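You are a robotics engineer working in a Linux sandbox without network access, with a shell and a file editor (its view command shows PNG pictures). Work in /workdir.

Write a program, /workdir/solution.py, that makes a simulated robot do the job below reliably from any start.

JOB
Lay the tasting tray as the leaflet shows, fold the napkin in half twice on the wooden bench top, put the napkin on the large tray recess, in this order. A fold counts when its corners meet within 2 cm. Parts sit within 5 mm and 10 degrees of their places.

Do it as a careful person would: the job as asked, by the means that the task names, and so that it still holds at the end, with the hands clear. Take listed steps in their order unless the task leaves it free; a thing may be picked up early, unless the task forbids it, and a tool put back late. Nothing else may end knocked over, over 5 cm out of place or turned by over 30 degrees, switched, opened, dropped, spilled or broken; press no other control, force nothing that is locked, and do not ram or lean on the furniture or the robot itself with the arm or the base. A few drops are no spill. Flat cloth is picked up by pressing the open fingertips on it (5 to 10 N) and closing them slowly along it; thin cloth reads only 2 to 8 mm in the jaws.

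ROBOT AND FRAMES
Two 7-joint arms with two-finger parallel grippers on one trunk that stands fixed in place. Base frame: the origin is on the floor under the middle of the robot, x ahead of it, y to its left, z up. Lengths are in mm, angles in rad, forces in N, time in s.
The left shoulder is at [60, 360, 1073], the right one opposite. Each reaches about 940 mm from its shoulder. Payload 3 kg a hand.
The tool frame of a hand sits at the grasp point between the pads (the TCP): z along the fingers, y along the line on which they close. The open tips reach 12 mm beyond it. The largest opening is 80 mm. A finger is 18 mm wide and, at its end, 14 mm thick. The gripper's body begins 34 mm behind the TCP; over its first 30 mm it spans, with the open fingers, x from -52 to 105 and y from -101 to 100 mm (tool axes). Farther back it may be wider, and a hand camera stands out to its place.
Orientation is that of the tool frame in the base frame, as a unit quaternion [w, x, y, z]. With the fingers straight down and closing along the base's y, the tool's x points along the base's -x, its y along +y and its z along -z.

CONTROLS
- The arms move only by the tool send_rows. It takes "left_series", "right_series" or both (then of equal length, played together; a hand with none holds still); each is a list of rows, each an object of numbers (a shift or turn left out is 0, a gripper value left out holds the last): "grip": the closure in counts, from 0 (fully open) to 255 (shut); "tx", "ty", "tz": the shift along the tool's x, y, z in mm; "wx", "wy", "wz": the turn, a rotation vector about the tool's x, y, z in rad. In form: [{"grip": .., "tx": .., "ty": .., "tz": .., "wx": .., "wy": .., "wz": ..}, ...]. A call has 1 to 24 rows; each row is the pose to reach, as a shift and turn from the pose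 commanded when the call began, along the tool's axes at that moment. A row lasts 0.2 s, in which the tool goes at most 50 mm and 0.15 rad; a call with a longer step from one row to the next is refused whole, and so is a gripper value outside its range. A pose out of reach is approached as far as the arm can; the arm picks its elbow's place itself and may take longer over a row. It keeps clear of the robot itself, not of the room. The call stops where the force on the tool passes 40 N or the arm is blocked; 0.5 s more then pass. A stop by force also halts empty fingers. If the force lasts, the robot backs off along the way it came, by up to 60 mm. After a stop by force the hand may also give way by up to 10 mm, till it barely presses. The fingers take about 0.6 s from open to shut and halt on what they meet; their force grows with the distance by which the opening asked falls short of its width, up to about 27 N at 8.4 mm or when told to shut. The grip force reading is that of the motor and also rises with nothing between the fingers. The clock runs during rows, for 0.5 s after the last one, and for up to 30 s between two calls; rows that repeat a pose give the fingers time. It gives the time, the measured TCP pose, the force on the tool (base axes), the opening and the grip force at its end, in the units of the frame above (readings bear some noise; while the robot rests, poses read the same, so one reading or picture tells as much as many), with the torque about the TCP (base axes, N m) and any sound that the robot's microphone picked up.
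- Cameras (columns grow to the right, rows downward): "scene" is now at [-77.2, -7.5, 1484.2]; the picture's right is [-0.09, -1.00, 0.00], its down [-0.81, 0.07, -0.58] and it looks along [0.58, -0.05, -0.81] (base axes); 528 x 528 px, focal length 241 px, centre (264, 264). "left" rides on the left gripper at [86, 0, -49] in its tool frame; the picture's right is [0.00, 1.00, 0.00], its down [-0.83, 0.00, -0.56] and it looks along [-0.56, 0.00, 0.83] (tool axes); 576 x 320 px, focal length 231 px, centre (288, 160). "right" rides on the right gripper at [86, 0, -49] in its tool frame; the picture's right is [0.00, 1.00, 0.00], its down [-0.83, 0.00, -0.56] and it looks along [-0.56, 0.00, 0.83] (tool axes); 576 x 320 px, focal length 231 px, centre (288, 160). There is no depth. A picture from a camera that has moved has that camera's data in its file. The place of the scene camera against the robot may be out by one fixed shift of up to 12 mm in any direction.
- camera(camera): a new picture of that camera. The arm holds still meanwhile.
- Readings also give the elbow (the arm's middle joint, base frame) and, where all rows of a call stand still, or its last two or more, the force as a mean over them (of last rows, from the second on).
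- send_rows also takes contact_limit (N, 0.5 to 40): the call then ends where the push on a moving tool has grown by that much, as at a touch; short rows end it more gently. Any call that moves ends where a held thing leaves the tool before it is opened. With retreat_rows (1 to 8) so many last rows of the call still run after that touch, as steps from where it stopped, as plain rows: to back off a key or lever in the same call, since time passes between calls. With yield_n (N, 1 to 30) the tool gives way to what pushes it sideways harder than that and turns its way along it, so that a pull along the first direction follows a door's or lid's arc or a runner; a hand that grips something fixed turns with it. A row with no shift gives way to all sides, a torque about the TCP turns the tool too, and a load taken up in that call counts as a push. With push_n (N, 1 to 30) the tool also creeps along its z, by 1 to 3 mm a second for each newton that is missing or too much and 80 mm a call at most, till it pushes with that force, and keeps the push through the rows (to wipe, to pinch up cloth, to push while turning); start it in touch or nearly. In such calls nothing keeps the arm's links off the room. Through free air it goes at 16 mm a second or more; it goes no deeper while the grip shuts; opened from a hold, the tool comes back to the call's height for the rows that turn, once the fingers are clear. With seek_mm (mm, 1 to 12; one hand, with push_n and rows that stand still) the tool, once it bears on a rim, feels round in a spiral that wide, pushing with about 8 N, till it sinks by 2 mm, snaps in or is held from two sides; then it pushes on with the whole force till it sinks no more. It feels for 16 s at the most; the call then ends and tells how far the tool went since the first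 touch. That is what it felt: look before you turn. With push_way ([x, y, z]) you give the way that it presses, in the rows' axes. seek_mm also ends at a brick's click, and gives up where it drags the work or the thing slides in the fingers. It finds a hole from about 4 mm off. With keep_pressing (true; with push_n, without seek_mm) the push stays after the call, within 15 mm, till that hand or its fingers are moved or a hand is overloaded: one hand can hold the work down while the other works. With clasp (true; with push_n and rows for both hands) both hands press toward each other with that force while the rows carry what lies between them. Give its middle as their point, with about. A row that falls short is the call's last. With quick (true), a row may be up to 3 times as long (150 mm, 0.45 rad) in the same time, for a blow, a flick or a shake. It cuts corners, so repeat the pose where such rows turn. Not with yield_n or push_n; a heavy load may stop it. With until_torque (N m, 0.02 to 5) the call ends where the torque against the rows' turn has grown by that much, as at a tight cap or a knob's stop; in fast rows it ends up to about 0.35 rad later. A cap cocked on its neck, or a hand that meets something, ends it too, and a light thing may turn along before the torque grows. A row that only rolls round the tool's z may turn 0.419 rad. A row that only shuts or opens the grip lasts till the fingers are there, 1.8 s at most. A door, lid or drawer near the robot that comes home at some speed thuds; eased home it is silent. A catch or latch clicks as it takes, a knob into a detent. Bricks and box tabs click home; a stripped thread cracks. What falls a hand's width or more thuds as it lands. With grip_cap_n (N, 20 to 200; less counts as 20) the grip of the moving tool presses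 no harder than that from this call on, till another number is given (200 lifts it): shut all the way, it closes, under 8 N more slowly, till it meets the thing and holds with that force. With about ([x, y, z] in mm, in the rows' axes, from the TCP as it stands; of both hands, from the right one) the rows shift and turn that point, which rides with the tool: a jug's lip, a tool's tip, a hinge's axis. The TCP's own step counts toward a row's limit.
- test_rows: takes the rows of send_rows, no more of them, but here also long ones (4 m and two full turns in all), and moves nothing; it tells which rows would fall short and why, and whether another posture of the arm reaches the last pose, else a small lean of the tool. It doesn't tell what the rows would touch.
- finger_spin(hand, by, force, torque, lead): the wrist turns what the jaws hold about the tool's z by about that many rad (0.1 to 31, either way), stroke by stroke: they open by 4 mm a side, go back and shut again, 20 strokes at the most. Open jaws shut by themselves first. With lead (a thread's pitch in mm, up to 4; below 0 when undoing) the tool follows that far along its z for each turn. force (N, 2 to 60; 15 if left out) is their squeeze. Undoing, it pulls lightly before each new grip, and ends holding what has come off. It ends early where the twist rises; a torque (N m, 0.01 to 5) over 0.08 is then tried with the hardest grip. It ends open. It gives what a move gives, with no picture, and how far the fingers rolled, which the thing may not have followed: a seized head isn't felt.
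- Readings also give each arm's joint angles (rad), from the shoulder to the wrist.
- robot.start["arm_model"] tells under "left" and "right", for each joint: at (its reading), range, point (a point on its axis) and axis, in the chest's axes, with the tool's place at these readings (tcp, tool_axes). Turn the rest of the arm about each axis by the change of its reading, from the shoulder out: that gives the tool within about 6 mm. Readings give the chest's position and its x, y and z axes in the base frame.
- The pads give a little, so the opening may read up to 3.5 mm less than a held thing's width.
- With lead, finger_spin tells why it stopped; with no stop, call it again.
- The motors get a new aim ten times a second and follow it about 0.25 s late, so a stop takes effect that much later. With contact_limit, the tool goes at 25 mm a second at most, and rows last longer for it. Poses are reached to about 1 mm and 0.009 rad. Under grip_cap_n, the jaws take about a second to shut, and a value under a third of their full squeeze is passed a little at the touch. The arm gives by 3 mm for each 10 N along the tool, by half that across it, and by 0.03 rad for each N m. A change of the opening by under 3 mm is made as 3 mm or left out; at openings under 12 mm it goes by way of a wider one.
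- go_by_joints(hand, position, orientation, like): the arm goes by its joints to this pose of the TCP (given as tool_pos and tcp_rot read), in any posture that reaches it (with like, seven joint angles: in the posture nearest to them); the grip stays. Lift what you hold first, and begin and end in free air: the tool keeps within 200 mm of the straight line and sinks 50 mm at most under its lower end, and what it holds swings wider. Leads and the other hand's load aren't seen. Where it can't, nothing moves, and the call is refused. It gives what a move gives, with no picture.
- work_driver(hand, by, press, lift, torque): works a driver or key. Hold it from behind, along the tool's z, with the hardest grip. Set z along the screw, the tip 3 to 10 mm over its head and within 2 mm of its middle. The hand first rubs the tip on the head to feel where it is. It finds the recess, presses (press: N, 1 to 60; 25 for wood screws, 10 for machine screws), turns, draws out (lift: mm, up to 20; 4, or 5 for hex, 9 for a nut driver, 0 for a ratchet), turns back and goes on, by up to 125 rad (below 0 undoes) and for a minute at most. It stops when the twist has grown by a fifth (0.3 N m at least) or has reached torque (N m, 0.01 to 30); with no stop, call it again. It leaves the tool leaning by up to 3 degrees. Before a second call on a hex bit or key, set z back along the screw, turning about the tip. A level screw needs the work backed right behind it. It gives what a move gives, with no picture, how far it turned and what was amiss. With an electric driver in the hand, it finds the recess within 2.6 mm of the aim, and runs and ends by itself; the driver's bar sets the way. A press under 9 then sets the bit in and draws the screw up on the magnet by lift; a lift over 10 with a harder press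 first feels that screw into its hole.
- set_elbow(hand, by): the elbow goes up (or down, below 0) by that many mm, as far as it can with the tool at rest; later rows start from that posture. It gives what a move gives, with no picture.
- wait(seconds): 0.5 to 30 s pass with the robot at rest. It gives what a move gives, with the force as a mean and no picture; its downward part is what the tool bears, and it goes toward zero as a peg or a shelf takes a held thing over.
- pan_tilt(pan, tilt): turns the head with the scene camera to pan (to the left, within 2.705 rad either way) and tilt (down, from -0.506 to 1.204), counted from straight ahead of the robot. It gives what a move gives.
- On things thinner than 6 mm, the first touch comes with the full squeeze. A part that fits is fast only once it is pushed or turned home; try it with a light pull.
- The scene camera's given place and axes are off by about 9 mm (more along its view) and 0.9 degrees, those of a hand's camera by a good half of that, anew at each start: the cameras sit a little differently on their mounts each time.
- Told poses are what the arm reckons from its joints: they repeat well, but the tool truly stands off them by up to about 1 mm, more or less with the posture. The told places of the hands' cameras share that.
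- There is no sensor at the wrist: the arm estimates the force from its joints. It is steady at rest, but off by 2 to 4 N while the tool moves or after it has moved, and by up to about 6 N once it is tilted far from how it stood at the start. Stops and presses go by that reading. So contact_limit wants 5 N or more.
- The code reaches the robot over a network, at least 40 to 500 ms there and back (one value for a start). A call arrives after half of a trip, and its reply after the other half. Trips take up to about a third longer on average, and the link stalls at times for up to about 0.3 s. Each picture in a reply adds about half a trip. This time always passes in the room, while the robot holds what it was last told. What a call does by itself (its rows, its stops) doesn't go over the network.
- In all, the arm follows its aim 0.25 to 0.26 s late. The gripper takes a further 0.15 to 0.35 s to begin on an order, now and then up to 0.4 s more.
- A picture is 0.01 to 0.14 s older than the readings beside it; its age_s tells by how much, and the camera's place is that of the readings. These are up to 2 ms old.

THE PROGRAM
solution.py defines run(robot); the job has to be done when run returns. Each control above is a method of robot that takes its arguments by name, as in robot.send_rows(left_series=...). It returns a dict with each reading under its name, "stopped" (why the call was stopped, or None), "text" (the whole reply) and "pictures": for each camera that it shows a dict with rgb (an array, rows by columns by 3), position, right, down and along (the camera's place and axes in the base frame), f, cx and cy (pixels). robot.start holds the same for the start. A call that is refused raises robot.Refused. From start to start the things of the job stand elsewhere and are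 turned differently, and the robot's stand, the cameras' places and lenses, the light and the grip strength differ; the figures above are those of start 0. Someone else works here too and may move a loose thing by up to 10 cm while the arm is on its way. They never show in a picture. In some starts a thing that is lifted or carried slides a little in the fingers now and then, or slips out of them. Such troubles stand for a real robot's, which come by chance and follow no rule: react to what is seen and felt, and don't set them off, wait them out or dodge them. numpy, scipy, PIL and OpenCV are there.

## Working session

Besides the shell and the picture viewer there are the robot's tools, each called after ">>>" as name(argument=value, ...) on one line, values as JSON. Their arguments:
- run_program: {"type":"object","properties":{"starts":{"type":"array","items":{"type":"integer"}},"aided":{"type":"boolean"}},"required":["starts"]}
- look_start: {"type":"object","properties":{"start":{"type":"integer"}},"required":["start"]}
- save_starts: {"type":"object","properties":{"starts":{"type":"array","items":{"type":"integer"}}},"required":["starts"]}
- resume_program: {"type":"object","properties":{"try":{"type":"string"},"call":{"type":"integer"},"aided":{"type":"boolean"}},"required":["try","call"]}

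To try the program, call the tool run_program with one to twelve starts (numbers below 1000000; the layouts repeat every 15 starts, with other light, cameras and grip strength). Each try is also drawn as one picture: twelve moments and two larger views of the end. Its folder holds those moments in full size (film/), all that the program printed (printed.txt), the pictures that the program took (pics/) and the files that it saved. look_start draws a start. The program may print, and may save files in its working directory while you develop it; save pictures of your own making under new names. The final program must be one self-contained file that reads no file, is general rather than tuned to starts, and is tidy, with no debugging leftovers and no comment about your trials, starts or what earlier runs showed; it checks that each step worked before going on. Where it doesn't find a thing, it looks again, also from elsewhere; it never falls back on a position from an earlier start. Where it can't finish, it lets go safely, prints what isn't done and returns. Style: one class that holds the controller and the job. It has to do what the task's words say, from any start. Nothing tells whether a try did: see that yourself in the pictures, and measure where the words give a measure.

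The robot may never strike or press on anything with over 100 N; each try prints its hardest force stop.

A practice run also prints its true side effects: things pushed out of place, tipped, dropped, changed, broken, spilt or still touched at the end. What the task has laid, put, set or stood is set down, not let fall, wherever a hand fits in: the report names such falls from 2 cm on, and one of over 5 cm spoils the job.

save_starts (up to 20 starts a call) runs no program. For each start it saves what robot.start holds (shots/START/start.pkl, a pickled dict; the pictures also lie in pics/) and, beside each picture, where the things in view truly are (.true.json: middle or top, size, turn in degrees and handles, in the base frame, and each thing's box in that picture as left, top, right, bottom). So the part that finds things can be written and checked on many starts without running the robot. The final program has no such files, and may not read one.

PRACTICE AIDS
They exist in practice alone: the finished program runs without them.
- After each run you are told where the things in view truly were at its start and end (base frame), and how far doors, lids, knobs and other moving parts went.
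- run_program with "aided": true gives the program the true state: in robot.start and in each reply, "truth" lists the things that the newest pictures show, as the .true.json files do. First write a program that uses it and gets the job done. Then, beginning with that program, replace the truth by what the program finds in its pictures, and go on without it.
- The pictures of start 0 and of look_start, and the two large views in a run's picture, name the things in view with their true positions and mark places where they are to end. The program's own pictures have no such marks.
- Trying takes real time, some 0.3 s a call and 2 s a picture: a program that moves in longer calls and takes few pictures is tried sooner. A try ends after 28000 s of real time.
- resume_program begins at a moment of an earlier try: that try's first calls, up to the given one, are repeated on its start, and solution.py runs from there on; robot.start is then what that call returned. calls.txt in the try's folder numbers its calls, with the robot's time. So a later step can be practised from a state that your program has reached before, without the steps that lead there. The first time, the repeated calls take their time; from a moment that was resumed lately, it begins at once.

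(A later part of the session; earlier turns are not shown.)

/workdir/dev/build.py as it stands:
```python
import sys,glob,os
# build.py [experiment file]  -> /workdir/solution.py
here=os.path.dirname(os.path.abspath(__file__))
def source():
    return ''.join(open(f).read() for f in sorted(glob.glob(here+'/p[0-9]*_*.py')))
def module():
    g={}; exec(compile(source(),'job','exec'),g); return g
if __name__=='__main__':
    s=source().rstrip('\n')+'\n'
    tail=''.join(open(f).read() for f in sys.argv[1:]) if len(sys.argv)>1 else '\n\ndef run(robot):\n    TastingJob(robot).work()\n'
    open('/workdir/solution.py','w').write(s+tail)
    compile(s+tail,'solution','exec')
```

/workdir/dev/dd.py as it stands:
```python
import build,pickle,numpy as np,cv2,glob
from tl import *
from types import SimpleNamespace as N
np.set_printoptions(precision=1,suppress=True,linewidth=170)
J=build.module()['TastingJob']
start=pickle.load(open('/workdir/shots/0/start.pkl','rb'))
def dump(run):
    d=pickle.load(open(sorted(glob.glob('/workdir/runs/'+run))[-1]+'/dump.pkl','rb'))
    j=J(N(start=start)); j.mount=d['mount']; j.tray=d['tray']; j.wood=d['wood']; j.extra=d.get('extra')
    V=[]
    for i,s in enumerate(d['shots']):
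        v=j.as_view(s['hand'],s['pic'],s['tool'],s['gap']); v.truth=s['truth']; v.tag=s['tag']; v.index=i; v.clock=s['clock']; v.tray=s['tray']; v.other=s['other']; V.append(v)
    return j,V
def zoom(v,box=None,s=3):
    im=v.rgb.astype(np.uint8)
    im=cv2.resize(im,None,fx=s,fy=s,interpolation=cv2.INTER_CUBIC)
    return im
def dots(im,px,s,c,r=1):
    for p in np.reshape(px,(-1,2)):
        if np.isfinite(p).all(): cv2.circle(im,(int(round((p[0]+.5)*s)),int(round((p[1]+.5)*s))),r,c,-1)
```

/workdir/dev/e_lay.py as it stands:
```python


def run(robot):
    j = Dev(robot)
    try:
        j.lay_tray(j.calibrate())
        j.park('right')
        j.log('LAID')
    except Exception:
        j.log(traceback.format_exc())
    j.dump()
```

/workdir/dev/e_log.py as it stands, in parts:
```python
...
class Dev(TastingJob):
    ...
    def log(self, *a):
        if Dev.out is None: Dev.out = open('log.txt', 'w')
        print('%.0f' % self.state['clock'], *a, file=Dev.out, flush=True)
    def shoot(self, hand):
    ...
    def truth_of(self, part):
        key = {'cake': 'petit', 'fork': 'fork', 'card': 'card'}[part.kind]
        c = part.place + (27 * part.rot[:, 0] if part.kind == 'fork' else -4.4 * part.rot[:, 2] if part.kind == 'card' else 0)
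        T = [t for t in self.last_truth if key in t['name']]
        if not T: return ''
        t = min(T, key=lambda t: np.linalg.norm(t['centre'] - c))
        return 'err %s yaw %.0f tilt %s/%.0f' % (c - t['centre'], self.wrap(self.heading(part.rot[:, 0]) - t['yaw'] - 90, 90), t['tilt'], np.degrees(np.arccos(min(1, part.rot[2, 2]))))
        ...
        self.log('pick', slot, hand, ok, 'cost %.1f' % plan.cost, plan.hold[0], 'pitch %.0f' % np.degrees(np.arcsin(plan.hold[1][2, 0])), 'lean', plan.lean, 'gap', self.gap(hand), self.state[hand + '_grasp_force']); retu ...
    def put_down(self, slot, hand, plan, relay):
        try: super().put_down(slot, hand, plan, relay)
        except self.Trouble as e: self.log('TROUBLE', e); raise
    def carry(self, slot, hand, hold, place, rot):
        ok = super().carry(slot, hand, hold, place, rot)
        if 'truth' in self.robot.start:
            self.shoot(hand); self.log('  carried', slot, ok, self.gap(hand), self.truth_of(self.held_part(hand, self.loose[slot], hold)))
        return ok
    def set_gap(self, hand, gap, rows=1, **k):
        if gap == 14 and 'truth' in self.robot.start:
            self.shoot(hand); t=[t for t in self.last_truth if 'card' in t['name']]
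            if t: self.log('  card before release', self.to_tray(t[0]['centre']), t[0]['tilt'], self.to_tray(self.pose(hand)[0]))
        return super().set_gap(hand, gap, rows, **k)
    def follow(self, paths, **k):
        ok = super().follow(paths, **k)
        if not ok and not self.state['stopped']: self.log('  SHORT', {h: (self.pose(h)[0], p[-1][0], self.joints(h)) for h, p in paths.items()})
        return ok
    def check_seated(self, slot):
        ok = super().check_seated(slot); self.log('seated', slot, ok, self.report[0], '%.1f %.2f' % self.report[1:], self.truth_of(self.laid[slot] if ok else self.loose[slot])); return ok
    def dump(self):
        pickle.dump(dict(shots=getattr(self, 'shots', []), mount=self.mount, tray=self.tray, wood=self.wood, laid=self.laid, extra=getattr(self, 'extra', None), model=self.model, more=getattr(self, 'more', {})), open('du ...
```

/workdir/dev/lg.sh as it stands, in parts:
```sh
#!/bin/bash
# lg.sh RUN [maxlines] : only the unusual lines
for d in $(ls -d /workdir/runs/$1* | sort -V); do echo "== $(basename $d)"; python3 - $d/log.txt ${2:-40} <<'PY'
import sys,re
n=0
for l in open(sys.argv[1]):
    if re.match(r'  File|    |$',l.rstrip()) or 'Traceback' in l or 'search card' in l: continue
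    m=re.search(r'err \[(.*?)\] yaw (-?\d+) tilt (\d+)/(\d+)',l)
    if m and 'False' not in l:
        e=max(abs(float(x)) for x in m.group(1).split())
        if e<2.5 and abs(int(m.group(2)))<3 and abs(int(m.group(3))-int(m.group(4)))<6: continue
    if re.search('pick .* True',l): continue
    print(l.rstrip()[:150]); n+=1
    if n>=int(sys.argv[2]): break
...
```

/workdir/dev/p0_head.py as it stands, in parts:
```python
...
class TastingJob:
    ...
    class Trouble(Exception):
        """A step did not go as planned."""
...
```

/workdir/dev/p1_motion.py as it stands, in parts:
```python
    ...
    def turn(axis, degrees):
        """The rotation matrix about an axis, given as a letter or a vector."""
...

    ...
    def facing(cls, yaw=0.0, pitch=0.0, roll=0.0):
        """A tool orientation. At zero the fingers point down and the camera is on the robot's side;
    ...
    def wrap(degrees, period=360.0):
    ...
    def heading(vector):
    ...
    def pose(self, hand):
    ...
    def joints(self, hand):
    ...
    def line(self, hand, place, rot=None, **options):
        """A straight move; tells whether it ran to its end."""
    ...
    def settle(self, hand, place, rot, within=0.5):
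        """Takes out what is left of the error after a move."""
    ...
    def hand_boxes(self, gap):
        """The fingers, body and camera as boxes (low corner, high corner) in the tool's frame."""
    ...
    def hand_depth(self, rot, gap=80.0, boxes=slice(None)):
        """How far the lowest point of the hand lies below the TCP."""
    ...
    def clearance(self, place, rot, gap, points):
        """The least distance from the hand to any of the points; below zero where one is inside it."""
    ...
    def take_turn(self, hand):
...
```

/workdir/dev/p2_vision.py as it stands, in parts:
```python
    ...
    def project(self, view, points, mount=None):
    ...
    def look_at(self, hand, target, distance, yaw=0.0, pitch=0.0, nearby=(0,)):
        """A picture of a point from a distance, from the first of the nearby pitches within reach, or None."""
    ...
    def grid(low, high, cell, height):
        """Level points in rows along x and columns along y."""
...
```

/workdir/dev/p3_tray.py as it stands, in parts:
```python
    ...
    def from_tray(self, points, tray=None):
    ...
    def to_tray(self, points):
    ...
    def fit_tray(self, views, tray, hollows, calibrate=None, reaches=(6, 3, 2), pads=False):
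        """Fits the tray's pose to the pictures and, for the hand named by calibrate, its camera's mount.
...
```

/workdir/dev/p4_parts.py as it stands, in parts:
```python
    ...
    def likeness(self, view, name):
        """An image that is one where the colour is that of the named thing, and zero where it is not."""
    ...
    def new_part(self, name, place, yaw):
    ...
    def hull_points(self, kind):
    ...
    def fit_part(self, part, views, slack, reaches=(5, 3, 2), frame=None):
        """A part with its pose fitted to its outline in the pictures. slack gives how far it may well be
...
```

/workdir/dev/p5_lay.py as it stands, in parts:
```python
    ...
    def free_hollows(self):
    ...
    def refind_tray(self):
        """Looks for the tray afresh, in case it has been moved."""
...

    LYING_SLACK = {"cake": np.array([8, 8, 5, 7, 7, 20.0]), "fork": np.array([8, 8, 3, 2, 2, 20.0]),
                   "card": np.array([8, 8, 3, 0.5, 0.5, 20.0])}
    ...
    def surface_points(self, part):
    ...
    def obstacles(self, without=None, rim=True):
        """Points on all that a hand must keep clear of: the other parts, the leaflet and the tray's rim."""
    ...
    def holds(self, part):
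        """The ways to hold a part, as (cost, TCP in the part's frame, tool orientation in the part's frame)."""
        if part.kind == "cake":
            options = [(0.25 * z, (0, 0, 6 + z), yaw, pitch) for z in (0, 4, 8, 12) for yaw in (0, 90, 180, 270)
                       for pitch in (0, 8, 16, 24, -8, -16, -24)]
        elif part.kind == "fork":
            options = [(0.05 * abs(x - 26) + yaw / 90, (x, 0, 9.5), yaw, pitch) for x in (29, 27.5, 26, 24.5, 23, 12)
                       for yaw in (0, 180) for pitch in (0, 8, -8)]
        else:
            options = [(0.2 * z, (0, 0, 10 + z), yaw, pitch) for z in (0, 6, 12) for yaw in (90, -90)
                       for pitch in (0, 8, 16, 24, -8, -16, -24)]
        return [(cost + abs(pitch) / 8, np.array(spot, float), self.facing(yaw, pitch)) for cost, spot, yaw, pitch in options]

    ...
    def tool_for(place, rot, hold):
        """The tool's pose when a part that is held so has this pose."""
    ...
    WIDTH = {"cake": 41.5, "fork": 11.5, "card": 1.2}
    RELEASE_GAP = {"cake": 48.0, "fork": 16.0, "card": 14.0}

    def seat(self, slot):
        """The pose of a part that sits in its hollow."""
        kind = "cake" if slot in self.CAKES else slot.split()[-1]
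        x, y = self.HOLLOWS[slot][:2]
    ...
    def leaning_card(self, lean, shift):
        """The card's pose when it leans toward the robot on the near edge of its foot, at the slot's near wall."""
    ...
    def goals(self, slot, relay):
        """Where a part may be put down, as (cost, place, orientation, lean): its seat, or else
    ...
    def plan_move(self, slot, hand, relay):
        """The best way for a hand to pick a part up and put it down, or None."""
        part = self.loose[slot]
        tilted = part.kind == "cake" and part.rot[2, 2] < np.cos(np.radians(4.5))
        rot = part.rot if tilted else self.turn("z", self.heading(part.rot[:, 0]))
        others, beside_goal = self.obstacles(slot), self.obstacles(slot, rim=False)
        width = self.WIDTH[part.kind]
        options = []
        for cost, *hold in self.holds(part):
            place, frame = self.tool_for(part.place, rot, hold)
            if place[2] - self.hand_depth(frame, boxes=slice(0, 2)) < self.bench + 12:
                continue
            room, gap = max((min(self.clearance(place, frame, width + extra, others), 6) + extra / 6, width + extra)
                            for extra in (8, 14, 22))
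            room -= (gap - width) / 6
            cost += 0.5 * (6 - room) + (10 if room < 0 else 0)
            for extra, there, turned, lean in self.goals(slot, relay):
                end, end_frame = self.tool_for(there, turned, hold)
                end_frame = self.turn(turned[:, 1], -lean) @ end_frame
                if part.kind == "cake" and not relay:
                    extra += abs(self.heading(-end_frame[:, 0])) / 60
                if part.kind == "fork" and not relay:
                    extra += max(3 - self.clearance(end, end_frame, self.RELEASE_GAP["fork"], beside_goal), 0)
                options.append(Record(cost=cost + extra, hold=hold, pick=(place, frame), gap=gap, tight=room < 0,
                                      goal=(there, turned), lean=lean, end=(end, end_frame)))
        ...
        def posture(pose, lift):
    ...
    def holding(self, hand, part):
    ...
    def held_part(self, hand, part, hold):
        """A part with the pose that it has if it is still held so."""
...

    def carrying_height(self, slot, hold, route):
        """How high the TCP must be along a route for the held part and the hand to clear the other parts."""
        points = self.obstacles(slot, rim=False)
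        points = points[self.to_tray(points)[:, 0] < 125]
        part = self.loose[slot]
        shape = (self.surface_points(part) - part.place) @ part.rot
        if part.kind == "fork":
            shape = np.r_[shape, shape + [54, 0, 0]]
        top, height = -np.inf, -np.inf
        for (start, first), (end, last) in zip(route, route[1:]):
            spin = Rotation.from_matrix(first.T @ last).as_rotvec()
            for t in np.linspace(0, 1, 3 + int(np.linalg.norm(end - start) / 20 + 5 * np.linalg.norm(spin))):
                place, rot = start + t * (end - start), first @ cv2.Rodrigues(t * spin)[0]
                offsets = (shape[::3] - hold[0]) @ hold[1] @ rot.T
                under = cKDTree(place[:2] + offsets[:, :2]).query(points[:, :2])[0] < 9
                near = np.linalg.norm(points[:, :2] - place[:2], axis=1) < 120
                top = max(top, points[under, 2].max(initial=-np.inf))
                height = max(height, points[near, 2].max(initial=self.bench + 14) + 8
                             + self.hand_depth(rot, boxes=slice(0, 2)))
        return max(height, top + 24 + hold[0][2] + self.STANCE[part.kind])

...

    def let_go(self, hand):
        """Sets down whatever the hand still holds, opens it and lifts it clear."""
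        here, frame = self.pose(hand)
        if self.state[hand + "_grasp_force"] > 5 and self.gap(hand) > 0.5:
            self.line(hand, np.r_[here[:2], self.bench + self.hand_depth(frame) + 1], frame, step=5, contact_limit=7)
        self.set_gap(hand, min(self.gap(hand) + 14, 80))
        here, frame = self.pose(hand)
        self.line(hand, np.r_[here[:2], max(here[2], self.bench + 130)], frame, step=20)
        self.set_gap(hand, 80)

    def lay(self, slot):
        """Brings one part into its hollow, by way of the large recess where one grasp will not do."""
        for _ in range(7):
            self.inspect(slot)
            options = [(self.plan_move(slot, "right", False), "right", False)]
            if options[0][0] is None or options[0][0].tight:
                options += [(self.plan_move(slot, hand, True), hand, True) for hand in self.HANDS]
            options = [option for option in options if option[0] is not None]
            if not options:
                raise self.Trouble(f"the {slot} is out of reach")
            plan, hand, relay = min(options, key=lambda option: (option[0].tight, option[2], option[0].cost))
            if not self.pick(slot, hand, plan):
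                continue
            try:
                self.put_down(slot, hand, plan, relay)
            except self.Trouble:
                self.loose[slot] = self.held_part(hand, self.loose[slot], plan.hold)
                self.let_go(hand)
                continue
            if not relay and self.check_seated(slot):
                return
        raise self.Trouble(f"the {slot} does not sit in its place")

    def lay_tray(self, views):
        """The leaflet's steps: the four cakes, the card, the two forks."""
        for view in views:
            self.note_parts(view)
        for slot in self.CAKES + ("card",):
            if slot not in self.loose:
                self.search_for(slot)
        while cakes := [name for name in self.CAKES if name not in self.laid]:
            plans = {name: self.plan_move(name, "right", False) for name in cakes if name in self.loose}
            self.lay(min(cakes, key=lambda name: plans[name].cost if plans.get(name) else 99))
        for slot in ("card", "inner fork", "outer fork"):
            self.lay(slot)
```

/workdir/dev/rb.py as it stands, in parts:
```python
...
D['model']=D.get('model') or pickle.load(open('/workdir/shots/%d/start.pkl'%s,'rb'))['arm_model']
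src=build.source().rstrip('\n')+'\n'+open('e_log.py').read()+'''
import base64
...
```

```bash
cd /workdir/dev; cp p5_lay.py /tmp/p5_old.py; python3 - <<'EOF'
s=open('p5_lay.py').read()
a=s.index('    def carrying_height(')
b=s.index('    def let_go(')
new='''    def relief(self, without):
        """A function that gives the height of what stands at or close beside points, apart from one part."""
        cell, low = 2.0, np.array([-420.0, -480.0])
        cells = self.grid(low, (200, 800), cell, 0.0)[..., :2]
        heights = np.where((np.abs(cells) < self.TRAY_HALF).all(-1), self.TRAY_DEPTH, self.PLATE - self.TRAY_BASE)

        def indices(points):
            found = ((self.to_tray(points)[..., :2] - low) / cell).round().astype(int)
            return tuple(np.moveaxis(np.clip(found, 0, np.array(heights.shape) - 1), -1, 0))

        points = self.obstacles(without, rim=False)
        np.maximum.at(heights, indices(points), points[:, 2] - self.tray[2])
        heights = cv2.dilate(heights, cv2.getStructuringElement(cv2.MORPH_ELLIPSE, (9, 9))) + self.tray[2]
        return lambda points: heights[indices(points)]

    def underside(self, part, hold):
        """Points under the hand and under the part that it holds (tool frame), and the room that each needs."""
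        hand = [(x, y, high[2]) for low, high in self.hand_boxes(self.WIDTH[part.kind])
                for x in np.linspace(low[0], high[0], 2 + int((high[0] - low[0]) / 12))
                for y in np.linspace(low[1], high[1], 2 + int((high[1] - low[1]) / 12))]
        shape = (self.surface_points(part) - part.place) @ part.rot
        shape = np.unique(shape[:, :2].round(), axis=0)
        if part.kind == "fork":
            shape = np.r_[shape[::2], shape[::2] + [54, 0]]
        held = (np.c_[shape, np.full(len(shape), -self.STANCE[part.kind])] - hold[0]) @ hold[1]
        return np.r_[hand, held], np.r_[np.full(len(hand), 3.0), np.full(len(held), self.HEADROOM[part.kind])]

    def turning(self, hand, place, rot):
        """Orientations from the hand's present one to another, the way round that the wrist allows."""
        frame, wrist = self.pose(hand)[1], self.posture(hand, place, rot)
        change = self.heading(rot[:, 1]) - self.heading(frame[:, 1])
        expected = 0.0 if wrist is None else np.degrees(self.joints(hand)[6] - wrist[6])
        change = expected + self.wrap(change - expected)
        rest = Rotation.from_matrix((self.turn("z", change) @ frame).T @ rot).as_rotvec()
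        return [self.turn("z", t * change) @ frame @ cv2.Rodrigues(t * rest)[0]
                for t in np.linspace(0, 1, 2 + int(abs(change) / 12))]

    def route(self, slot, hand, hold, place, rot):
        """The lowest way for a held part to a pose of the tool: to a spot with room to turn, then in from one side."""
        part, (here, frame) = self.loose[slot], self.pose(hand)
        relief, (points, room) = self.relief(slot), self.underside(part, hold)
        upright = self.turn("z", self.heading((rot @ hold[1].T)[:, 0])) @ hold[1]
        turns = self.turning(hand, place, rot if part.kind != "card" else upright)

        def leg(start, end, rots):
            spots = np.linspace(start, end, max(len(rots), 2 + int(np.linalg.norm((end - start)[:2]) / 10)))
            rots = np.array([rots[int(t)] for t in np.linspace(0.5, len(rots) - 0.5, len(spots))])
            offsets = np.einsum("kij,nj->kni", rots, points)
            needs = (relief(spots[:, None] + offsets) + room - offsets[..., 2]).max(1)
            return [(np.r_[spot[:2], need], rot) for spot, need, rot in zip(spots, needs, rots)]

        goal = self.to_tray(place)
        pivots = [here] + [self.from_tray((x, y, 0)) for x in (-215, -165, -45, 0)
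                           for y in (goal[1], goal[1] - 75, 60, 110, self.to_tray(here)[1])]
        entries = [self.from_tray(goal + shift) for shift in ((-60, 0, 0), (-150, 0, 0), (0, -70, 0), (0, 80, 0),
                                                              (-12, 160, 0), (-20, 110, 0))]
        lean = Rotation.from_matrix(turns[-1].T @ rot).as_rotvec()
        leaning = [turns[-1] @ cv2.Rodrigues(t * lean)[0] for t in np.linspace(0, 1, 6)]
        outs = [leg(here, pivot, turns[:1]) + leg(pivot, pivot, turns) for pivot in pivots]
        ins = [leg(entry, place, leaning) for entry in entries]
        ins += [leg(entry, entry, leaning) + leg(entry, place, leaning[-1:]) for entry in entries if part.kind == "card"]
        ways = [out + leg(out[-1][0], way_in[0][0], turns[-1:]) + way_in for out in outs for way_in in ins]

        def cost(way):
            heights = np.array([spot[2] for spot, _ in way])
            return heights.max() + np.sum(heights - self.bench - hold[0][2] - self.STANCE[part.kind] + 10) / 120

        for way in sorted(ways, key=cost):
            angles = self.joints(hand)
            for spot, turned in way[3::4]:
                angles = None if angles is None else self.posture(hand, spot, turned, angles)
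            if angles is not None:
                return way
        raise self.Trouble(f"there is no way to carry the {part.name}")

    def carry(self, slot, hand, hold, place, rot):
        """Carries a held part to a pose of the tool, close over what is under it so that it cannot fall far."""
        part, (here, frame) = self.loose[slot], self.pose(hand)
        way = self.route(slot, hand, hold, place, rot)
        heights = ndimage.maximum_filter1d([spot[2] for spot, _ in way[:-1]] + [max(place[2], way[-1][0][2])], 5)
        if part.kind == "card":
            # A card that has slid down in the fingers must still clear each later edge.
            heights = np.maximum.accumulate(heights) + np.linspace(0, 8, len(way))
        poses = [(np.r_[spot[:2], height], turned) for (spot, turned), height in zip(way, heights)]
        poses = [((here + poses[0][0]) / 2, frame)] + poses[:-1:2] + poses[-1:]
        for first in range(0, len(poses), 10):
            if not self.follow({hand: poses[first:first + 10]}, step=30, swing=0.12):
                raise self.Trouble(f"the {part.name} did not get to its place in the fingers")

    def fork_hold(self, view, part, hold):
        """How a fork lies in the fingers by the hand's own picture, as it may have slid along them."""
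        place, frame = view.tool
        held = self.held_part(view.hand, part, hold)
        fits = [self.fit_part(Record(**{**vars(held), "place": held.place + shift * held.rot[:, 0]}), [view],
                              np.array([8, 0.3, 0.5, 0.2, 1, 0.3]), (4, 2), held.rot) for shift in range(-36, 37, 9)]
        fit = max(fits, key=lambda fit: self.overlap(view, fit))
        slide = (fit.place - held.place) @ held.rot[:, 0]
        return hold if abs(slide) < 3 or fit.support < 0.5 else (hold[0] - [slide, 0, 0], hold[1])

    def overlap(self, view, part):
        """How well a part's shape covers the pixels of its colour."""
        mask = np.zeros(view.clear.shape, np.float32)
        pixels = self.project(view, part.place + self.hull_points(part.kind) @ part.rot.T)
        cv2.fillConvexPoly(mask, cv2.convexHull(np.round(pixels).astype(np.int32)), 1.0)
        return float(np.sum(mask * view.clear * (self.likeness(view, part.name) - 0.4)))

    def put_down(self, slot, hand, plan, relay):
        """Carries a held part to its goal, sets it down there and lets go."""
        part = self.loose[slot]
        turned = self.turn("z", self.tray[3]).T @ plan.goal[1]
        hover = self.HEADROOM[part.kind] + (5 if part.kind != "card" else 25)

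        def target(lift):
            if plan.lean:
                place, rot = self.leaning_card(plan.lean, 2.5)
            else:
                place = plan.goal[0] if relay else self.seat(slot).place
                rot = self.turn("z", self.tray[3]) @ turned
            return self.tool_for(place + lift * rot[:, 2], rot, plan.hold)

        self.carry(slot, hand, plan.hold, *target(hover))
        for _ in range(3):
            view = self.shoot(hand)
            if not self.holding(hand, part):
                raise self.Trouble(f"the {part.name} slipped out of the fingers")
            if not relay and not self.track_tray(view):
                raise self.Trouble("the tray is not where it was")
            if part.kind == "fork":
                plan.hold = self.fork_hold(view, part, plan.hold)
            if not relay and self.clearance(*target(0), self.WIDTH[part.kind], self.obstacles(slot, rim=False)) < -2:
                return self.put_aside(slot, hand, plan)
            self.settle(hand, *target(hover), within=0.4)
            self.line(hand, *target(1.0 if part.kind == "fork" else -0.5), step=1.3, contact_limit=7)
            here, frame = self.pose(hand)
            upright = self.held_part(hand, part, plan.hold).rot[:, 2]
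            early = (here - target(0)[0]) @ upright - (3.0 if plan.lean else 0.0)
            if early < 5.5 or part.kind == "fork":
                break
            # It touched down too soon: it has slid out along the fingers.
            plan.hold = (plan.hold[0] + (early + 1) * plan.hold[1][:, 2] / plan.hold[1][2, 2], plan.hold[1])
            hover = 9
            self.line(hand, here + hover * upright, frame, step=4)
        if plan.lean:
            # The foot's far edge rests on the slot's far rim: drawn back to the near wall, it drops in.
            here = here + self.turn("z", self.tray[3]) @ [-4.0, 0, 0.3]
            self.line(hand, here, frame, step=0.8)
            self.line(hand, here - 4.5 * upright, frame, step=0.6, contact_limit=7)
        self.set_gap(hand, self.RELEASE_GAP[part.kind])
        here, frame = self.pose(hand)
        self.loose[slot] = self.held_part(hand, part, plan.hold)
        if plan.lean:
            self.loose[slot] = self.seat(slot)
            here = self.tool_for(self.seat(slot).place, self.seat(slot).rot, plan.hold)[0]
            self.line(hand, here, frame, step=3)
        self.line(hand, here + 35 * self.UP, frame, step=8)
        self.line(hand, here + 60 * self.UP, frame)
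        return not relay

    def put_aside(self, slot, hand, plan):
        """Sets a part that cannot be seated as it is held down in the large recess, to be taken afresh."""
        part = self.seat(slot)
        plan.goal, plan.lean = (self.from_tray((-35, 60, self.STANCE[part.kind])), plan.goal[1]), 0
        return self.put_down(slot, hand, plan, True)

    def look_at_seat(self, place, pitch, distance):
        views = [self.look_at("right", place, distance, yaw, pitch, (0, 12, 24)) for yaw in (-25, 25)]
        views = [view for view in views if view is not None]
        if not views or not self.track_tray(views[-1]):
            self.refind_tray()
        return views

    def measure_seated(self, slot, views):
        """A part fitted to the pictures at its hollow, and whether it sits in it."""
        seat = self.seat(slot)
        slack = np.array([8, 8, 2, 8, 8, 10.0]) if seat.kind != "fork" else np.array([8, 8, 3, 1, 6, 10.0])
        part = self.fit_part(seat, views, slack, (6, 3, 2, 2))
        top = self.SHAPES[seat.kind][0][2] * (part.rot[:, 2] - self.UP) * (seat.kind == "cake")
        off = (part.place + top - seat.place) @ seat.rot
        askew = np.degrees(Rotation.from_matrix(seat.rot.T @ part.rot).magnitude())
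        seen = part.support > 0.45 or (part.kind == "cake" and part.pearls == len(views) > 0)
        return part, bool(seen and np.abs(off[:2]).max() < 3.1 and abs(off[2]) < 2.5 and askew < 5.5)

    def check_seated(self, slot):
        """Looks whether a part sits in its hollow, and enters it as laid or loose."""
        self.laid[slot] = self.seat(slot)
        views = self.look_at_seat(self.seat(slot).place, *((12, 190) if slot == "card" else (-5, 170)))
        part, sits = self.measure_seated(slot, views)
        del self.laid[slot]
        self.loose.pop(slot, None)
        (self.laid if sits else self.loose)[slot] = part
        return sits

    def check_tray(self):
        """Looks over all that has been laid, and lays again what no longer sits in its hollow."""
        self.take_turn("right")
        views = self.look_at_seat(self.from_tray((-10, -110, 20)), 5, 235)
        for slot in list(self.laid):
            if not self.measure_seated(slot, views)[1] and not self.check_seated(slot):
                self.lay(slot)

'''
s=s[:a]+new+s[b:]
s=s.replace('''            if not self.follow({hand: poses[first:first + 10]}, step=30, swing=0.12):
''','''            if not self.follow({hand: poses[first:first + 10]}, step=30) or not self.holding(hand, part):
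''')
s=s.replace('''    RELEASE_GAP = {"cake": 48.0, "fork": 16.0, "card": 14.0}
''','''    RELEASE_GAP = {"cake": 48.0, "fork": 16.0, "card": 14.0}
    # The room kept under a carried part, and the height of the plate that it may have to pass.
    HEADROOM = {"cake": 22.0, "fork": 6.0, "card": 7.0}
    PLATE = 6.5
''')
s=s.replace('''            try:
                self.put_down(slot, hand, plan, relay)
            except self.Trouble:
                self.loose[slot] = self.held_part(hand, self.loose[slot], plan.hold)
                self.let_go(hand)
                continue
            if not relay and self.check_seated(slot):
                return
''','''            try:
                if self.put_down(slot, hand, plan, relay) and self.check_seated(slot):
                    return
            except self.Trouble:
                self.loose[slot] = self.held_part(hand, self.loose[slot], plan.hold)
                self.let_go(hand)
                self.take_turn("right")
                self.refind_tray()
''')
s=s.replace('''            self.lay(min(cakes, key=lambda name: plans[name].cost if plans.get(name) else 99))
        for slot in ("card", "inner fork", "outer fork"):
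            self.lay(slot)
''','''            # Those at the back go first, as they are not to be carried over the others.
            self.lay(min(cakes, key=lambda name: (plans[name].cost if plans.get(name) else 20) - self.HOLLOWS[name][0] / 12))
        for slot in ("card", "inner fork", "outer fork"):
            self.lay(slot)
        self.check_tray()
''')
# plan_move: card may be taken leaning; forks may be tilted; gap choice
a=s.index('        tilted = part.kind == "cake" and')
b=s.index('            for extra, there, turned, lean in self.goals(slot, relay):')
s=s[:a]+'''        tilted = part.kind != "card" and part.rot[2, 2] < np.cos(np.radians(4.5))
        rot = part.rot if tilted else self.turn("z", self.heading(part.rot[:, 0]))
        others, beside_goal = self.obstacles(slot), self.obstacles(slot, rim=False)
        width = self.WIDTH[part.kind]
        stands = [(0.0, part.place, rot, (5, 8, 14, 22))]
        if part.kind == "card":
            # Far out, the fingers can only come at a slant; they then tip the card onto the near edge of its foot.
            heel, tipped = np.array([4.3, 0, self.STANCE["card"]]), rot @ self.turn("y", -17)
            stands.append((12.0, part.place + (tipped - rot) @ heel, tipped, (46,)))
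        options = []
        for (effort, middle, rot, extras), (cost, *hold) in itertools.product(stands, self.holds(part)):
            place, frame = self.tool_for(middle, rot, hold)
            if place[2] - self.hand_depth(frame, boxes=slice(0, 2)) < self.bench + 12:
                continue
            rooms = {width + extra: min(self.clearance(place, frame, width + extra, others), 6) for extra in extras}
            gap = max(rooms, key=lambda gap: rooms[gap] + gap / 6 if rooms[gap] > 0 else -gap)
            room = rooms[gap]
            cost += effort + 0.5 * (6 - room) + (10 if room < 0 else 0) + (3 if gap < width + 6 else 0)
'''+s[b:]
s=s.replace('''for x in (29, 27.5, 26, 24.5, 23, 12)
''','''for x in (33, 29, 27.5, 26, 24.5, 23, 16, 8, 0)
''')
s=s.replace('''"fork": np.array([8, 8, 3, 2, 2, 20.0]),''','''"fork": np.array([8, 8, 5, 4, 4, 20.0]),''')
open('p5_lay.py','w').write(s)

s=open('e_log.py').read()
a=s.index('    def put_down('); b=s.index('    def set_gap(')
s=s[:a]+'''    def put_down(self, slot, hand, plan, relay):
        h = plan.hold[0].copy()
        try: r = super().put_down(slot, hand, plan, relay)
        except self.Trouble as e: self.log('TROUBLE', e); raise
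        if np.abs(h - plan.hold[0]).max() > 1: self.log('  HOLD changed', slot, h, plan.hold[0])
        return r
    def route(self, slot, hand, hold, place, rot):
        t = time.process_time(); w = super().route(slot, hand, hold, place, rot)
        top = max(p[2] for p, _ in w) - self.bench - hold[0][2] - self.STANCE[self.loose[slot].kind]
        self.log('  route', slot, len(w), 'top %.0f' % top, 'HIGH' if top > 45 else '', 'cpu %.1f' % (time.process_time() - t)); return w
    def carry(self, slot, hand, hold, place, rot):
        try: super().carry(slot, hand, hold, place, rot)
        finally:
            if 'truth' in self.robot.start:
                self.shoot(hand); self.log('  carried', slot, self.gap(hand), self.truth_of(self.held_part(hand, self.loose[slot], hold)))
    def track_tray(self, view):
        ok = super().track_tray(view)
        if not ok: self.log('  TRACK failed', view.index)
        return ok
'''+s[b:]
a=s.index('    def check_seated('); b=s.index('    def dump(')
s=s[:a]+'''    def measure_seated(self, slot, views):
        part, ok = super().measure_seated(slot, views)
        self.log('seated', slot, ok, part.place - self.seat(slot).place, '%.2f' % part.support, self.truth_of(part)); return part, ok
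'''+s[b:]
open('e_log.py','w').write(s)
EOF
sed -i "s/if re.search('pick .\* True',l): continue/if re.search('pick .* True',l) or ('route' in l and 'HIGH' not in l) or 'STOP' in l and ('card' not in l and 'chg' in l): continue/" lg.sh
cat > t_hold3.py <<'EOF'
from dd import *
import time
for run in ('018_start14','018_start1','018_start5','018_start8','018_start11'):
    j,V=dump(run)
    L=[l for l in open('/workdir/runs/%s/log.txt'%run) if 'pick' in l and 'fork' in l and 'True' in l]
    for l in L:
        t=float(l.split()[0]); hold=np.array([float(x) for x in l.split('[')[1].split(']')[0].split()])
        v=[v for v in V if v.clock>t and v.tag.startswith('carry')][0]
        if v.gap<8: continue
        j.tray=v.tray; j.state={**j.state}
        j.pose=lambda h,v=v:v.tool
        yaw=0 if v.tool[1][0,0]<0 else 180
        pitch=float(l.split('pitch')[1].split()[0])
        H=(hold,j.facing(yaw,-pitch))
        t0=time.time()
        print(run,l.split()[2:4],yaw,pitch,hold,j.fork_hold(v,j.new_part('fork',(0,0,0),0),H)[0],'%.1fs'%(time.time()-t0), j.track_tray(v))
EOF
python3 t_hold3.py
```

```text
018_start14 ['inner', 'fork'] 0 0.0 [25.2  0.  10.1] [-3.9  0.  10.1] 0.1s True
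018_start1 ['inner', 'fork'] 0 0.0 [25.6  0.   9.2] [25.6  0.   9.2] 0.1s False
018_start1 ['outer', 'fork'] 0 0.0 [24.6  0.  10.1] [24.6  0.  10.1] 0.1s False
018_start5 ['inner', 'fork'] 0 0.0 [26.8  0.  12.1] [26.8  0.  12.1] 0.1s True
018_start5 ['outer', 'fork'] 0 0.0 [26.7  0.   9.7] [26.7  0.   9.7] 0.1s False
018_start8 ['inner', 'fork'] 0 0.0 [26.1  0.  10.2] [26.1  0.  10.2] 0.1s True
018_start8 ['outer', 'fork'] 0 0.0 [25.5  0.   9.5] [25.5  0.   9.5] 0.1s False
018_start11 ['inner', 'fork'] 0 0.0 [26.3  0.  10.1] [26.3  0.  10.1] 0.1s True
018_start11 ['outer', 'fork'] 0 0.0 [25.8  0.   9. ] [25.8  0.   9. ] 0.1s False
```

```bash
cd /workdir/dev; cat > t_track.py <<'EOF'
from dd import *
import re
for run in ('018_start14','018_start1','018_start5','018_start8','018_start11','018_start0','018_start3','018_start7'):
    j,V=dump(run)
    L=[(float(l.split()[0]),re.search('seated (.*) True',l).group(1)) for l in open('/workdir/runs/%s/log.txt'%run) if re.search('seated .* True',l)]
    out=[]
    for v in V:
        if v.tag.startswith('put_down'):
            j.tray=v.tray; j.laid={n:None for t,n in L if t<v.clock}
            tray,share=j.fit_tray([v],j.tray,j.free_hollows(),reaches=(7,3,2))
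            out.append('%d:%.2f/%.1f'%(len(j.laid),share,np.linalg.norm((tray-v.tray)[:2])))
    print(run,' '.join(out))
EOF
python3 t_track.py
```

```text
018_start14 0:0.93/0.1 1:0.98/0.2 2:0.97/0.2 3:0.99/0.2 4:0.00/0.0 5:0.00/0.6
018_start1 0:0.95/0.2 1:0.98/0.3 2:0.98/0.1 3:0.88/0.1 4:1.00/0.4 5:0.00/0.0 6:0.00/0.0
018_start5 0:0.89/0.5 1:0.96/1.3 2:0.96/0.2 3:0.79/0.8 4:0.00/0.0 5:0.88/0.3 6:0.00/0.0
018_start8 0:0.86/0.5 1:0.95/0.5 2:0.86/0.0 3:0.99/0.5 4:0.00/2.9 5:0.98/0.7 6:0.00/0.0
018_start11 0:0.94/0.3 1:0.92/0.2 2:1.00/0.2 3:0.90/0.7 4:0.00/0.0 5:0.87/0.2 6:0.00/0.0
018_start0 0:0.89/0.1 1:0.90/0.2 2:0.98/0.3 3:1.00/0.5 3:0.93/0.6 4:0.00/0.0
018_start3 0:0.97/0.4 1:0.96/0.7 2:0.91/0.3 3:1.00/0.1 4:0.00/0.0 5:1.00/0.6
018_start7 0:0.93/0.3 1:0.99/0.2 1:0.98/0.2 2:0.98/0.3 3:0.97/0.2 4:0.00/0.0
```

```bash
cd /workdir/dev; python3 - <<'EOF'
s=open('p5_lay.py').read()
s=s.replace('''            if not relay and not self.track_tray(view):
                raise self.Trouble("the tray is not where it was")
''','''            self.track_tray(view)
''')
open('p5_lay.py','w').write(s)
s=open('e_log.py').read()
a=s.index('    def track_tray('); b=s.index('    def set_gap(')
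s=s[:a]+s[b:]
open('e_log.py','w').write(s)
EOF
python3 build.py e_log.py e_lay.py
```

```text
(no output)
```

>>> run_program(starts=[0,3,7,14,2,12], aided=true)

```text
start 0: the program ran to its end; ended at 581 s after 322 calls; force stops 0; side effects: none; picture: runs/019_start0/film.png
truly, at the start (base frame, mm): tasting tray middle [801.0, -197.0, 747.0], turned -90.0 degrees; flavour card middle [612.0, 190.0, 773.0], turned -82.0 degrees; iced petit four middle [612.0, -121.0, 763.0], turned -117.0 degrees; iced petit four middle [702.0, 166.0, 758.0], turned -60.0 degrees; iced petit four middle [611.0, -215.0, 763.0], turned 45.0 degrees; iced petit four middle [672.0, 90.0, 761.0], turned -90.0 degrees; cake fork middle [572.0, -366.0, 746.0], turned 0.0 degrees; cake fork middle [639.0, -364.0, 746.0], turned 15.0 degrees; napkin middle [824.0, 244.0, 758.0], its own corners [[816.0, 341.0, 741.0], [766.0, 268.0, 741.0], [832.0, 112.0, 741.0], [938.0, 290.0, 741.0]], 35% lying open; wooden bench top top [874.0, 370.0, 740.0], turned -90.0 degrees; large tray recess top [802.0, -95.0, 749.0], turned -90.0 degrees; clothes peg middle [642.0, 395.0, 748.0], turned -10.0 degrees; sample plate middle [635.0, -83.0, 743.0], turned -90.0 degrees
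truly, at the end (base frame, mm): tasting tray middle [801.0, -197.0, 747.0], turned -90.0 degrees; flavour card middle [612.0, 190.0, 773.0], turned -82.0 degrees; iced petit four middle [813.0, -240.0, 766.0], turned -180.0 degrees; iced petit four middle [699.0, 170.0, 758.0], turned -57.0 degrees; iced petit four middle [743.0, -239.0, 766.0], turned 0.0 degrees; iced petit four middle [743.0, -305.0, 766.0], turned 0.0 degrees; cake fork middle [572.0, -366.0, 746.0], turned 0.0 degrees; cake fork middle [639.0, -364.0, 746.0], turned 15.0 degrees; napkin middle [824.0, 244.0, 758.0], its own corners [[816.0, 341.0, 741.0], [766.0, 268.0, 741.0], [832.0, 112.0, 741.0], [938.0, 290.0, 741.0]], 35% lying open; wooden bench top top [874.0, 370.0, 740.0], turned -90.0 degrees; large tray recess top [802.0, -95.0, 749.0], turned -90.0 degrees; sample plate middle [635.0, -83.0, 743.0], turned -90.0 degrees; clothes peg middle [642.0, 395.0, 748.0], turned -10.0 degrees

start 3: the program ran to its end; ended at 430 s after 268 calls; force stops 0; side effects: none; picture: runs/019_start3/film.png
truly, at the start (base frame, mm): tasting tray middle [815.0, -215.0, 747.0], turned -92.0 degrees; flavour card middle [618.0, 234.0, 773.0], turned -113.0 degrees; iced petit four middle [654.0, 51.0, 763.0], turned 81.0 degrees; iced petit four middle [741.0, 73.0, 758.0], turned 92.0 degrees; iced petit four middle [649.0, -227.0, 763.0], turned -15.0 degrees; iced petit four middle [580.0, -169.0, 761.0], turned -64.0 degrees; cake fork middle [615.0, -368.0, 746.0], turned 1.0 degrees; cake fork middle [648.0, -345.0, 746.0], turned 0.0 degrees; napkin middle [816.0, 236.0, 756.0], its own corners [[796.0, 327.0, 741.0], [765.0, 253.0, 741.0], [818.0, 109.0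, 741.0], [924.0, 284.0, 741.0]], 36% lying open; wooden bench top top [874.0, 370.0, 740.0], turned -90.0 degrees; large tray recess top [818.0, -113.0, 749.0], turned -92.0 degrees; sample plate middle [634.0, -102.0, 743.0], turned -94.0 degrees; clothes peg middle [642.0, 395.0, 748.0], turned -10.0 degrees
truly, at the end (base frame, mm): tasting tray middle [814.0, -215.0, 747.0], turned -92.0 degrees; flavour card middle [889.0, -318.0, 782.0], turned -92.0 degrees; iced petit four middle [825.0, -257.0, 766.0], turned -2.0 degrees; iced petit four middle [823.0, -323.0, 767.0], turned 88.0 degrees; iced petit four middle [755.0, -255.0, 766.0], turned -92.0 degrees; iced petit four middle [753.0, -321.0, 766.0], turned -92.0 degrees; cake fork middle [785.0, -371.0, 755.0], turned -92.0 degrees; cake fork middle [784.0, -407.0, 755.0], turned -92.0 degrees; napkin middle [816.0, 236.0, 756.0], its own corners [[796.0, 327.0, 741.0], [765.0, 253.0, 741.0], [818.0, 109.0, 741.0], [924.0, 284.0, 741.0]], 36% lying open; wooden bench top top [874.0, 370.0, 740.0], turned -90.0 degrees; large tray recess top [818.0, -113.0, 749.0], turned -92.0 degrees; clothes peg middle [642.0, 395.0, 748.0], turned -10.0 degrees

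start 7: the program ran to its end; ended at 438 s after 275 calls; force stops 0; side effects: none; picture: runs/019_start7/film.png
truly, at the start (base frame, mm): tasting tray middle [794.0, -167.0, 747.0], turned -90.0 degrees; flavour card middle [689.0, 221.0, 773.0], turned -78.0 degrees; iced petit four middle [616.0, -33.0, 763.0], turned -145.0 degrees; iced petit four middle [582.0, 67.0, 762.0], turned -64.0 degrees; iced petit four middle [627.0, -160.0, 763.0], turned -86.0 degrees; iced petit four middle [726.0, 131.0, 757.0], turned -85.0 degrees; cake fork middle [601.0, -288.0, 746.0], turned 2.0 degrees; cake fork middle [645.0, -303.0, 746.0], turned -1.0 degrees; napkin middle [820.0, 261.0, 756.0], its own corners [[786.0, 373.0, 741.0], [776.0, 286.0, 741.0], [840.0, 144.0, 741.0], [935.0, 329.0, 741.0]], 37% lying open; wooden bench top top [874.0, 420.0, 740.0], turned -90.0 degrees; large tray recess top [794.0, -65.0, 749.0], turned -90.0 degrees; sample plate middle [626.0, -45.0, 743.0], turned -89.0 degrees; clothes peg middle [642.0, 445.0, 748.0], turned -10.0 degrees
truly, at the end (base frame, mm): tasting tray middle [795.0, -167.0, 747.0], turned -90.0 degrees; flavour card middle [873.0, -267.0, 782.0], turned -90.0 degrees; iced petit four middle [807.0, -210.0, 766.0], turned 180.0 degrees; iced petit four middle [807.0, -276.0, 767.0], turned -90.0 degrees; iced petit four middle [738.0, -210.0, 766.0], turned -90.0 degrees; iced petit four middle [736.0, -276.0, 766.0], turned 180.0 degrees; cake fork middle [771.0, -325.0, 755.0], turned -89.0 degrees; cake fork middle [772.0, -361.0, 755.0], turned -90.0 degrees; napkin middle [820.0, 261.0, 756.0], its own corners [[786.0, 373.0, 741.0], [776.0, 286.0, 741.0], [840.0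, 144.0, 741.0], [935.0, 329.0, 741.0]], 37% lying open; wooden bench top top [874.0, 420.0, 740.0], turned -90.0 degrees; large tray recess top [795.0, -65.0, 749.0], turned -90.0 degrees; clothes peg middle [642.0, 445.0, 748.0], turned -10.0 degrees

start 14: the program ran to its end; ended at 501 s after 300 calls; force stops 0; side effects: none; picture: runs/019_start14/film.png
truly, at the start (base frame, mm): tasting tray middle [822.0, -214.0, 747.0], turned -91.0 degrees; flavour card middle [611.0, 154.0, 773.0], turned -65.0 degrees; iced petit four middle [639.0, -12.0, 763.0], turned 83.0 degrees; iced petit four middle [681.0, 148.0, 758.0], turned -133.0 degrees; iced petit four middle [632.0, -202.0, 763.0], turned -91.0 degrees; iced petit four middle [627.0, -99.0, 763.0], turned -96.0 degrees; cake fork middle [665.0, -389.0, 746.0], turned 13.0 degrees; cake fork middle [602.0, -406.0, 746.0], turned -169.0 degrees; napkin middle [806.0, 206.0, 757.0], its own corners [[786.0, 296.0, 742.0], [765.0, 223.0, 741.0], [828.0, 71.0, 741.0], [899.0, 263.0, 741.0]], 31% lying open; wooden bench top top [874.0, 320.0, 740.0], turned -90.0 degrees; large tray recess top [824.0, -112.0, 749.0], turned -91.0 degrees; sample plate middle [624.0, -137.0, 743.0], turned -94.0 degrees; clothes peg middle [642.0, 345.0, 748.0], turned -10.0 degrees
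truly, at the end (base frame, mm): tasting tray middle [822.0, -214.0, 747.0], turned -91.0 degrees; flavour card middle [899.0, -316.0, 782.0], turned -91.0 degrees; iced petit four middle [833.0, -257.0, 766.0], turned -1.0 degrees; iced petit four middle [832.0, -324.0, 767.0], turned -91.0 degrees; iced petit four middle [764.0, -257.0, 766.0], turned -92.0 degrees; iced petit four middle [762.0, -322.0, 766.0], turned -91.0 degrees; cake fork middle [795.0, -406.0, 755.0], turned -91.0 degrees; cake fork middle [796.0, -373.0, 755.0], turned -91.0 degrees; napkin middle [806.0, 206.0, 757.0], its own corners [[786.0, 296.0, 742.0], [765.0, 223.0, 741.0], [828.0, 71.0, 741.0], [899.0, 263.0, 741.0]], 31% lying open; wooden bench top top [874.0, 320.0, 740.0], turned -90.0 degrees; large tray recess top [824.0, -112.0, 749.0], turned -91.0 degrees; clothes peg middle [642.0, 345.0, 748.0], turned -10.0 degrees

start 2: the program ran to its end; ended at 545 s after 266 calls; force stops 0; side effects: none; picture: runs/019_start2/film.png
truly, at the start (base frame, mm): tasting tray middle [805.0, -197.0, 747.0], turned -92.0 degrees; flavour card middle [628.0, 268.0, 773.0], turned -88.0 degrees; iced petit four middle [627.0, 34.0, 763.0], turned 53.0 degrees; iced petit four middle [581.0, -43.0, 762.0], turned 166.0 degrees; iced petit four middle [648.0, -64.0, 763.0], turned -3.0 degrees; iced petit four middle [713.0, 152.0, 757.0], turned 164.0 degrees; cake fork middle [584.0, -343.0, 746.0], turned -7.0 degrees; cake fork middle [638.0, -362.0, 746.0], turned 2.0 degrees; napkin middle [815.0, 249.0, 760.0], its own corners [[804.0, 341.0, 742.0], [786.0, 246.0, 741.0], [837.0, 108.0, 741.0], [889.0, 300.0, 741.0]], 25% lying open; wooden bench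 top top [874.0, 370.0, 740.0], turned -90.0 degrees; large tray recess top [809.0, -95.0, 749.0], turned -92.0 degrees; clothes peg middle [642.0, 395.0, 748.0], turned -10.0 degrees; sample plate middle [626.0, -105.0, 743.0], turned -92.0 degrees
truly, at the end (base frame, mm): tasting tray middle [805.0, -197.0, 747.0], turned -92.0 degrees; flavour card middle [880.0, -301.0, 782.0], turned -92.0 degrees; iced petit four middle [815.0, -240.0, 766.0], turned -2.0 degrees; iced petit four middle [814.0, -306.0, 767.0], turned 88.0 degrees; iced petit four middle [745.0, -236.0, 766.0], turned -3.0 degrees; iced petit four middle [744.0, -304.0, 766.0], turned 88.0 degrees; cake fork middle [776.0, -355.0, 755.0], turned -92.0 degrees; cake fork middle [775.0, -390.0, 755.0], turned -94.0 degrees; napkin middle [815.0, 249.0, 760.0], its own corners [[804.0, 341.0, 742.0], [786.0, 246.0, 741.0], [837.0, 108.0, 741.0], [889.0, 300.0, 741.0]], 25% lying open; wooden bench top top [874.0, 370.0, 740.0], turned -90.0 degrees; large tray recess top [809.0, -95.0, 749.0], turned -92.0 degrees; clothes peg middle [642.0, 395.0, 748.0], turned -10.0 degrees

start 12: the program ran to its end; ended at 430 s after 277 calls; force stops 0; side effects: none; picture: runs/019_start12/film.png
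truly, at the start (base frame, mm): tasting tray middle [814.0, -221.0, 747.0], turned -87.0 degrees; flavour card middle [586.0, 122.0, 773.0], turned -93.0 degrees; iced petit four middle [596.0, -189.0, 763.0], turned 151.0 degrees; iced petit four middle [615.0, -117.0, 764.0], turned 109.0 degrees; iced petit four middle [638.0, -263.0, 763.0], turned -178.0 degrees; iced petit four middle [677.0, 72.0, 757.0], turned -145.0 degrees; cake fork middle [611.0, -384.0, 746.0], turned -3.0 degrees; cake fork middle [663.0, -387.0, 746.0], turned 3.0 degrees; napkin middle [821.0, 174.0, 753.0], its own corners [[807.0, 261.0, 742.0], [799.0, 169.0, 741.0], [850.0, 37.0, 741.0], [897.0, 237.0, 741.0]], 29% lying open; wooden bench top top [874.0, 320.0, 740.0], turned -90.0 degrees; large tray recess top [809.0, -119.0, 749.0], turned -87.0 degrees; clothes peg middle [642.0, 345.0, 748.0], turned -10.0 degrees; sample plate middle [613.0, -147.0, 743.0], turned -88.0 degrees
truly, at the end (base frame, mm): tasting tray middle [814.0, -222.0, 747.0], turned -87.0 degrees; flavour card middle [898.0, -317.0, 782.0], turned -87.0 degrees; iced petit four middle [830.0, -264.0, 766.0], turned -86.0 degrees; iced petit four middle [833.0, -329.0, 767.0], turned 3.0 degrees; iced petit four middle [758.0, -267.0, 766.0], turned 3.0 degrees; iced petit four middle [762.0, -334.0, 766.0], turned 93.0 degrees; cake fork middle [800.0, -382.0, 755.0], turned -87.0 degrees; cake fork middle [801.0, -415.0, 755.0], turned -87.0 degrees; napkin middle [821.0, 174.0, 753.0], its own corners [[807.0, 261.0, 742.0], [799.0, 169.0, 741.0], [850.0, 37.0, 741.0], [897.0, 237.0, 741.0]], 29% lying open; wooden bench top top [874.0, 320.0, 740.0], turned -90.0 degrees; large tray recess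 top [808.0, -120.0, 749.0], turned -87.0 degrees; clothes peg middle [642.0, 345.0, 748.0], turned -10.0 degrees
```

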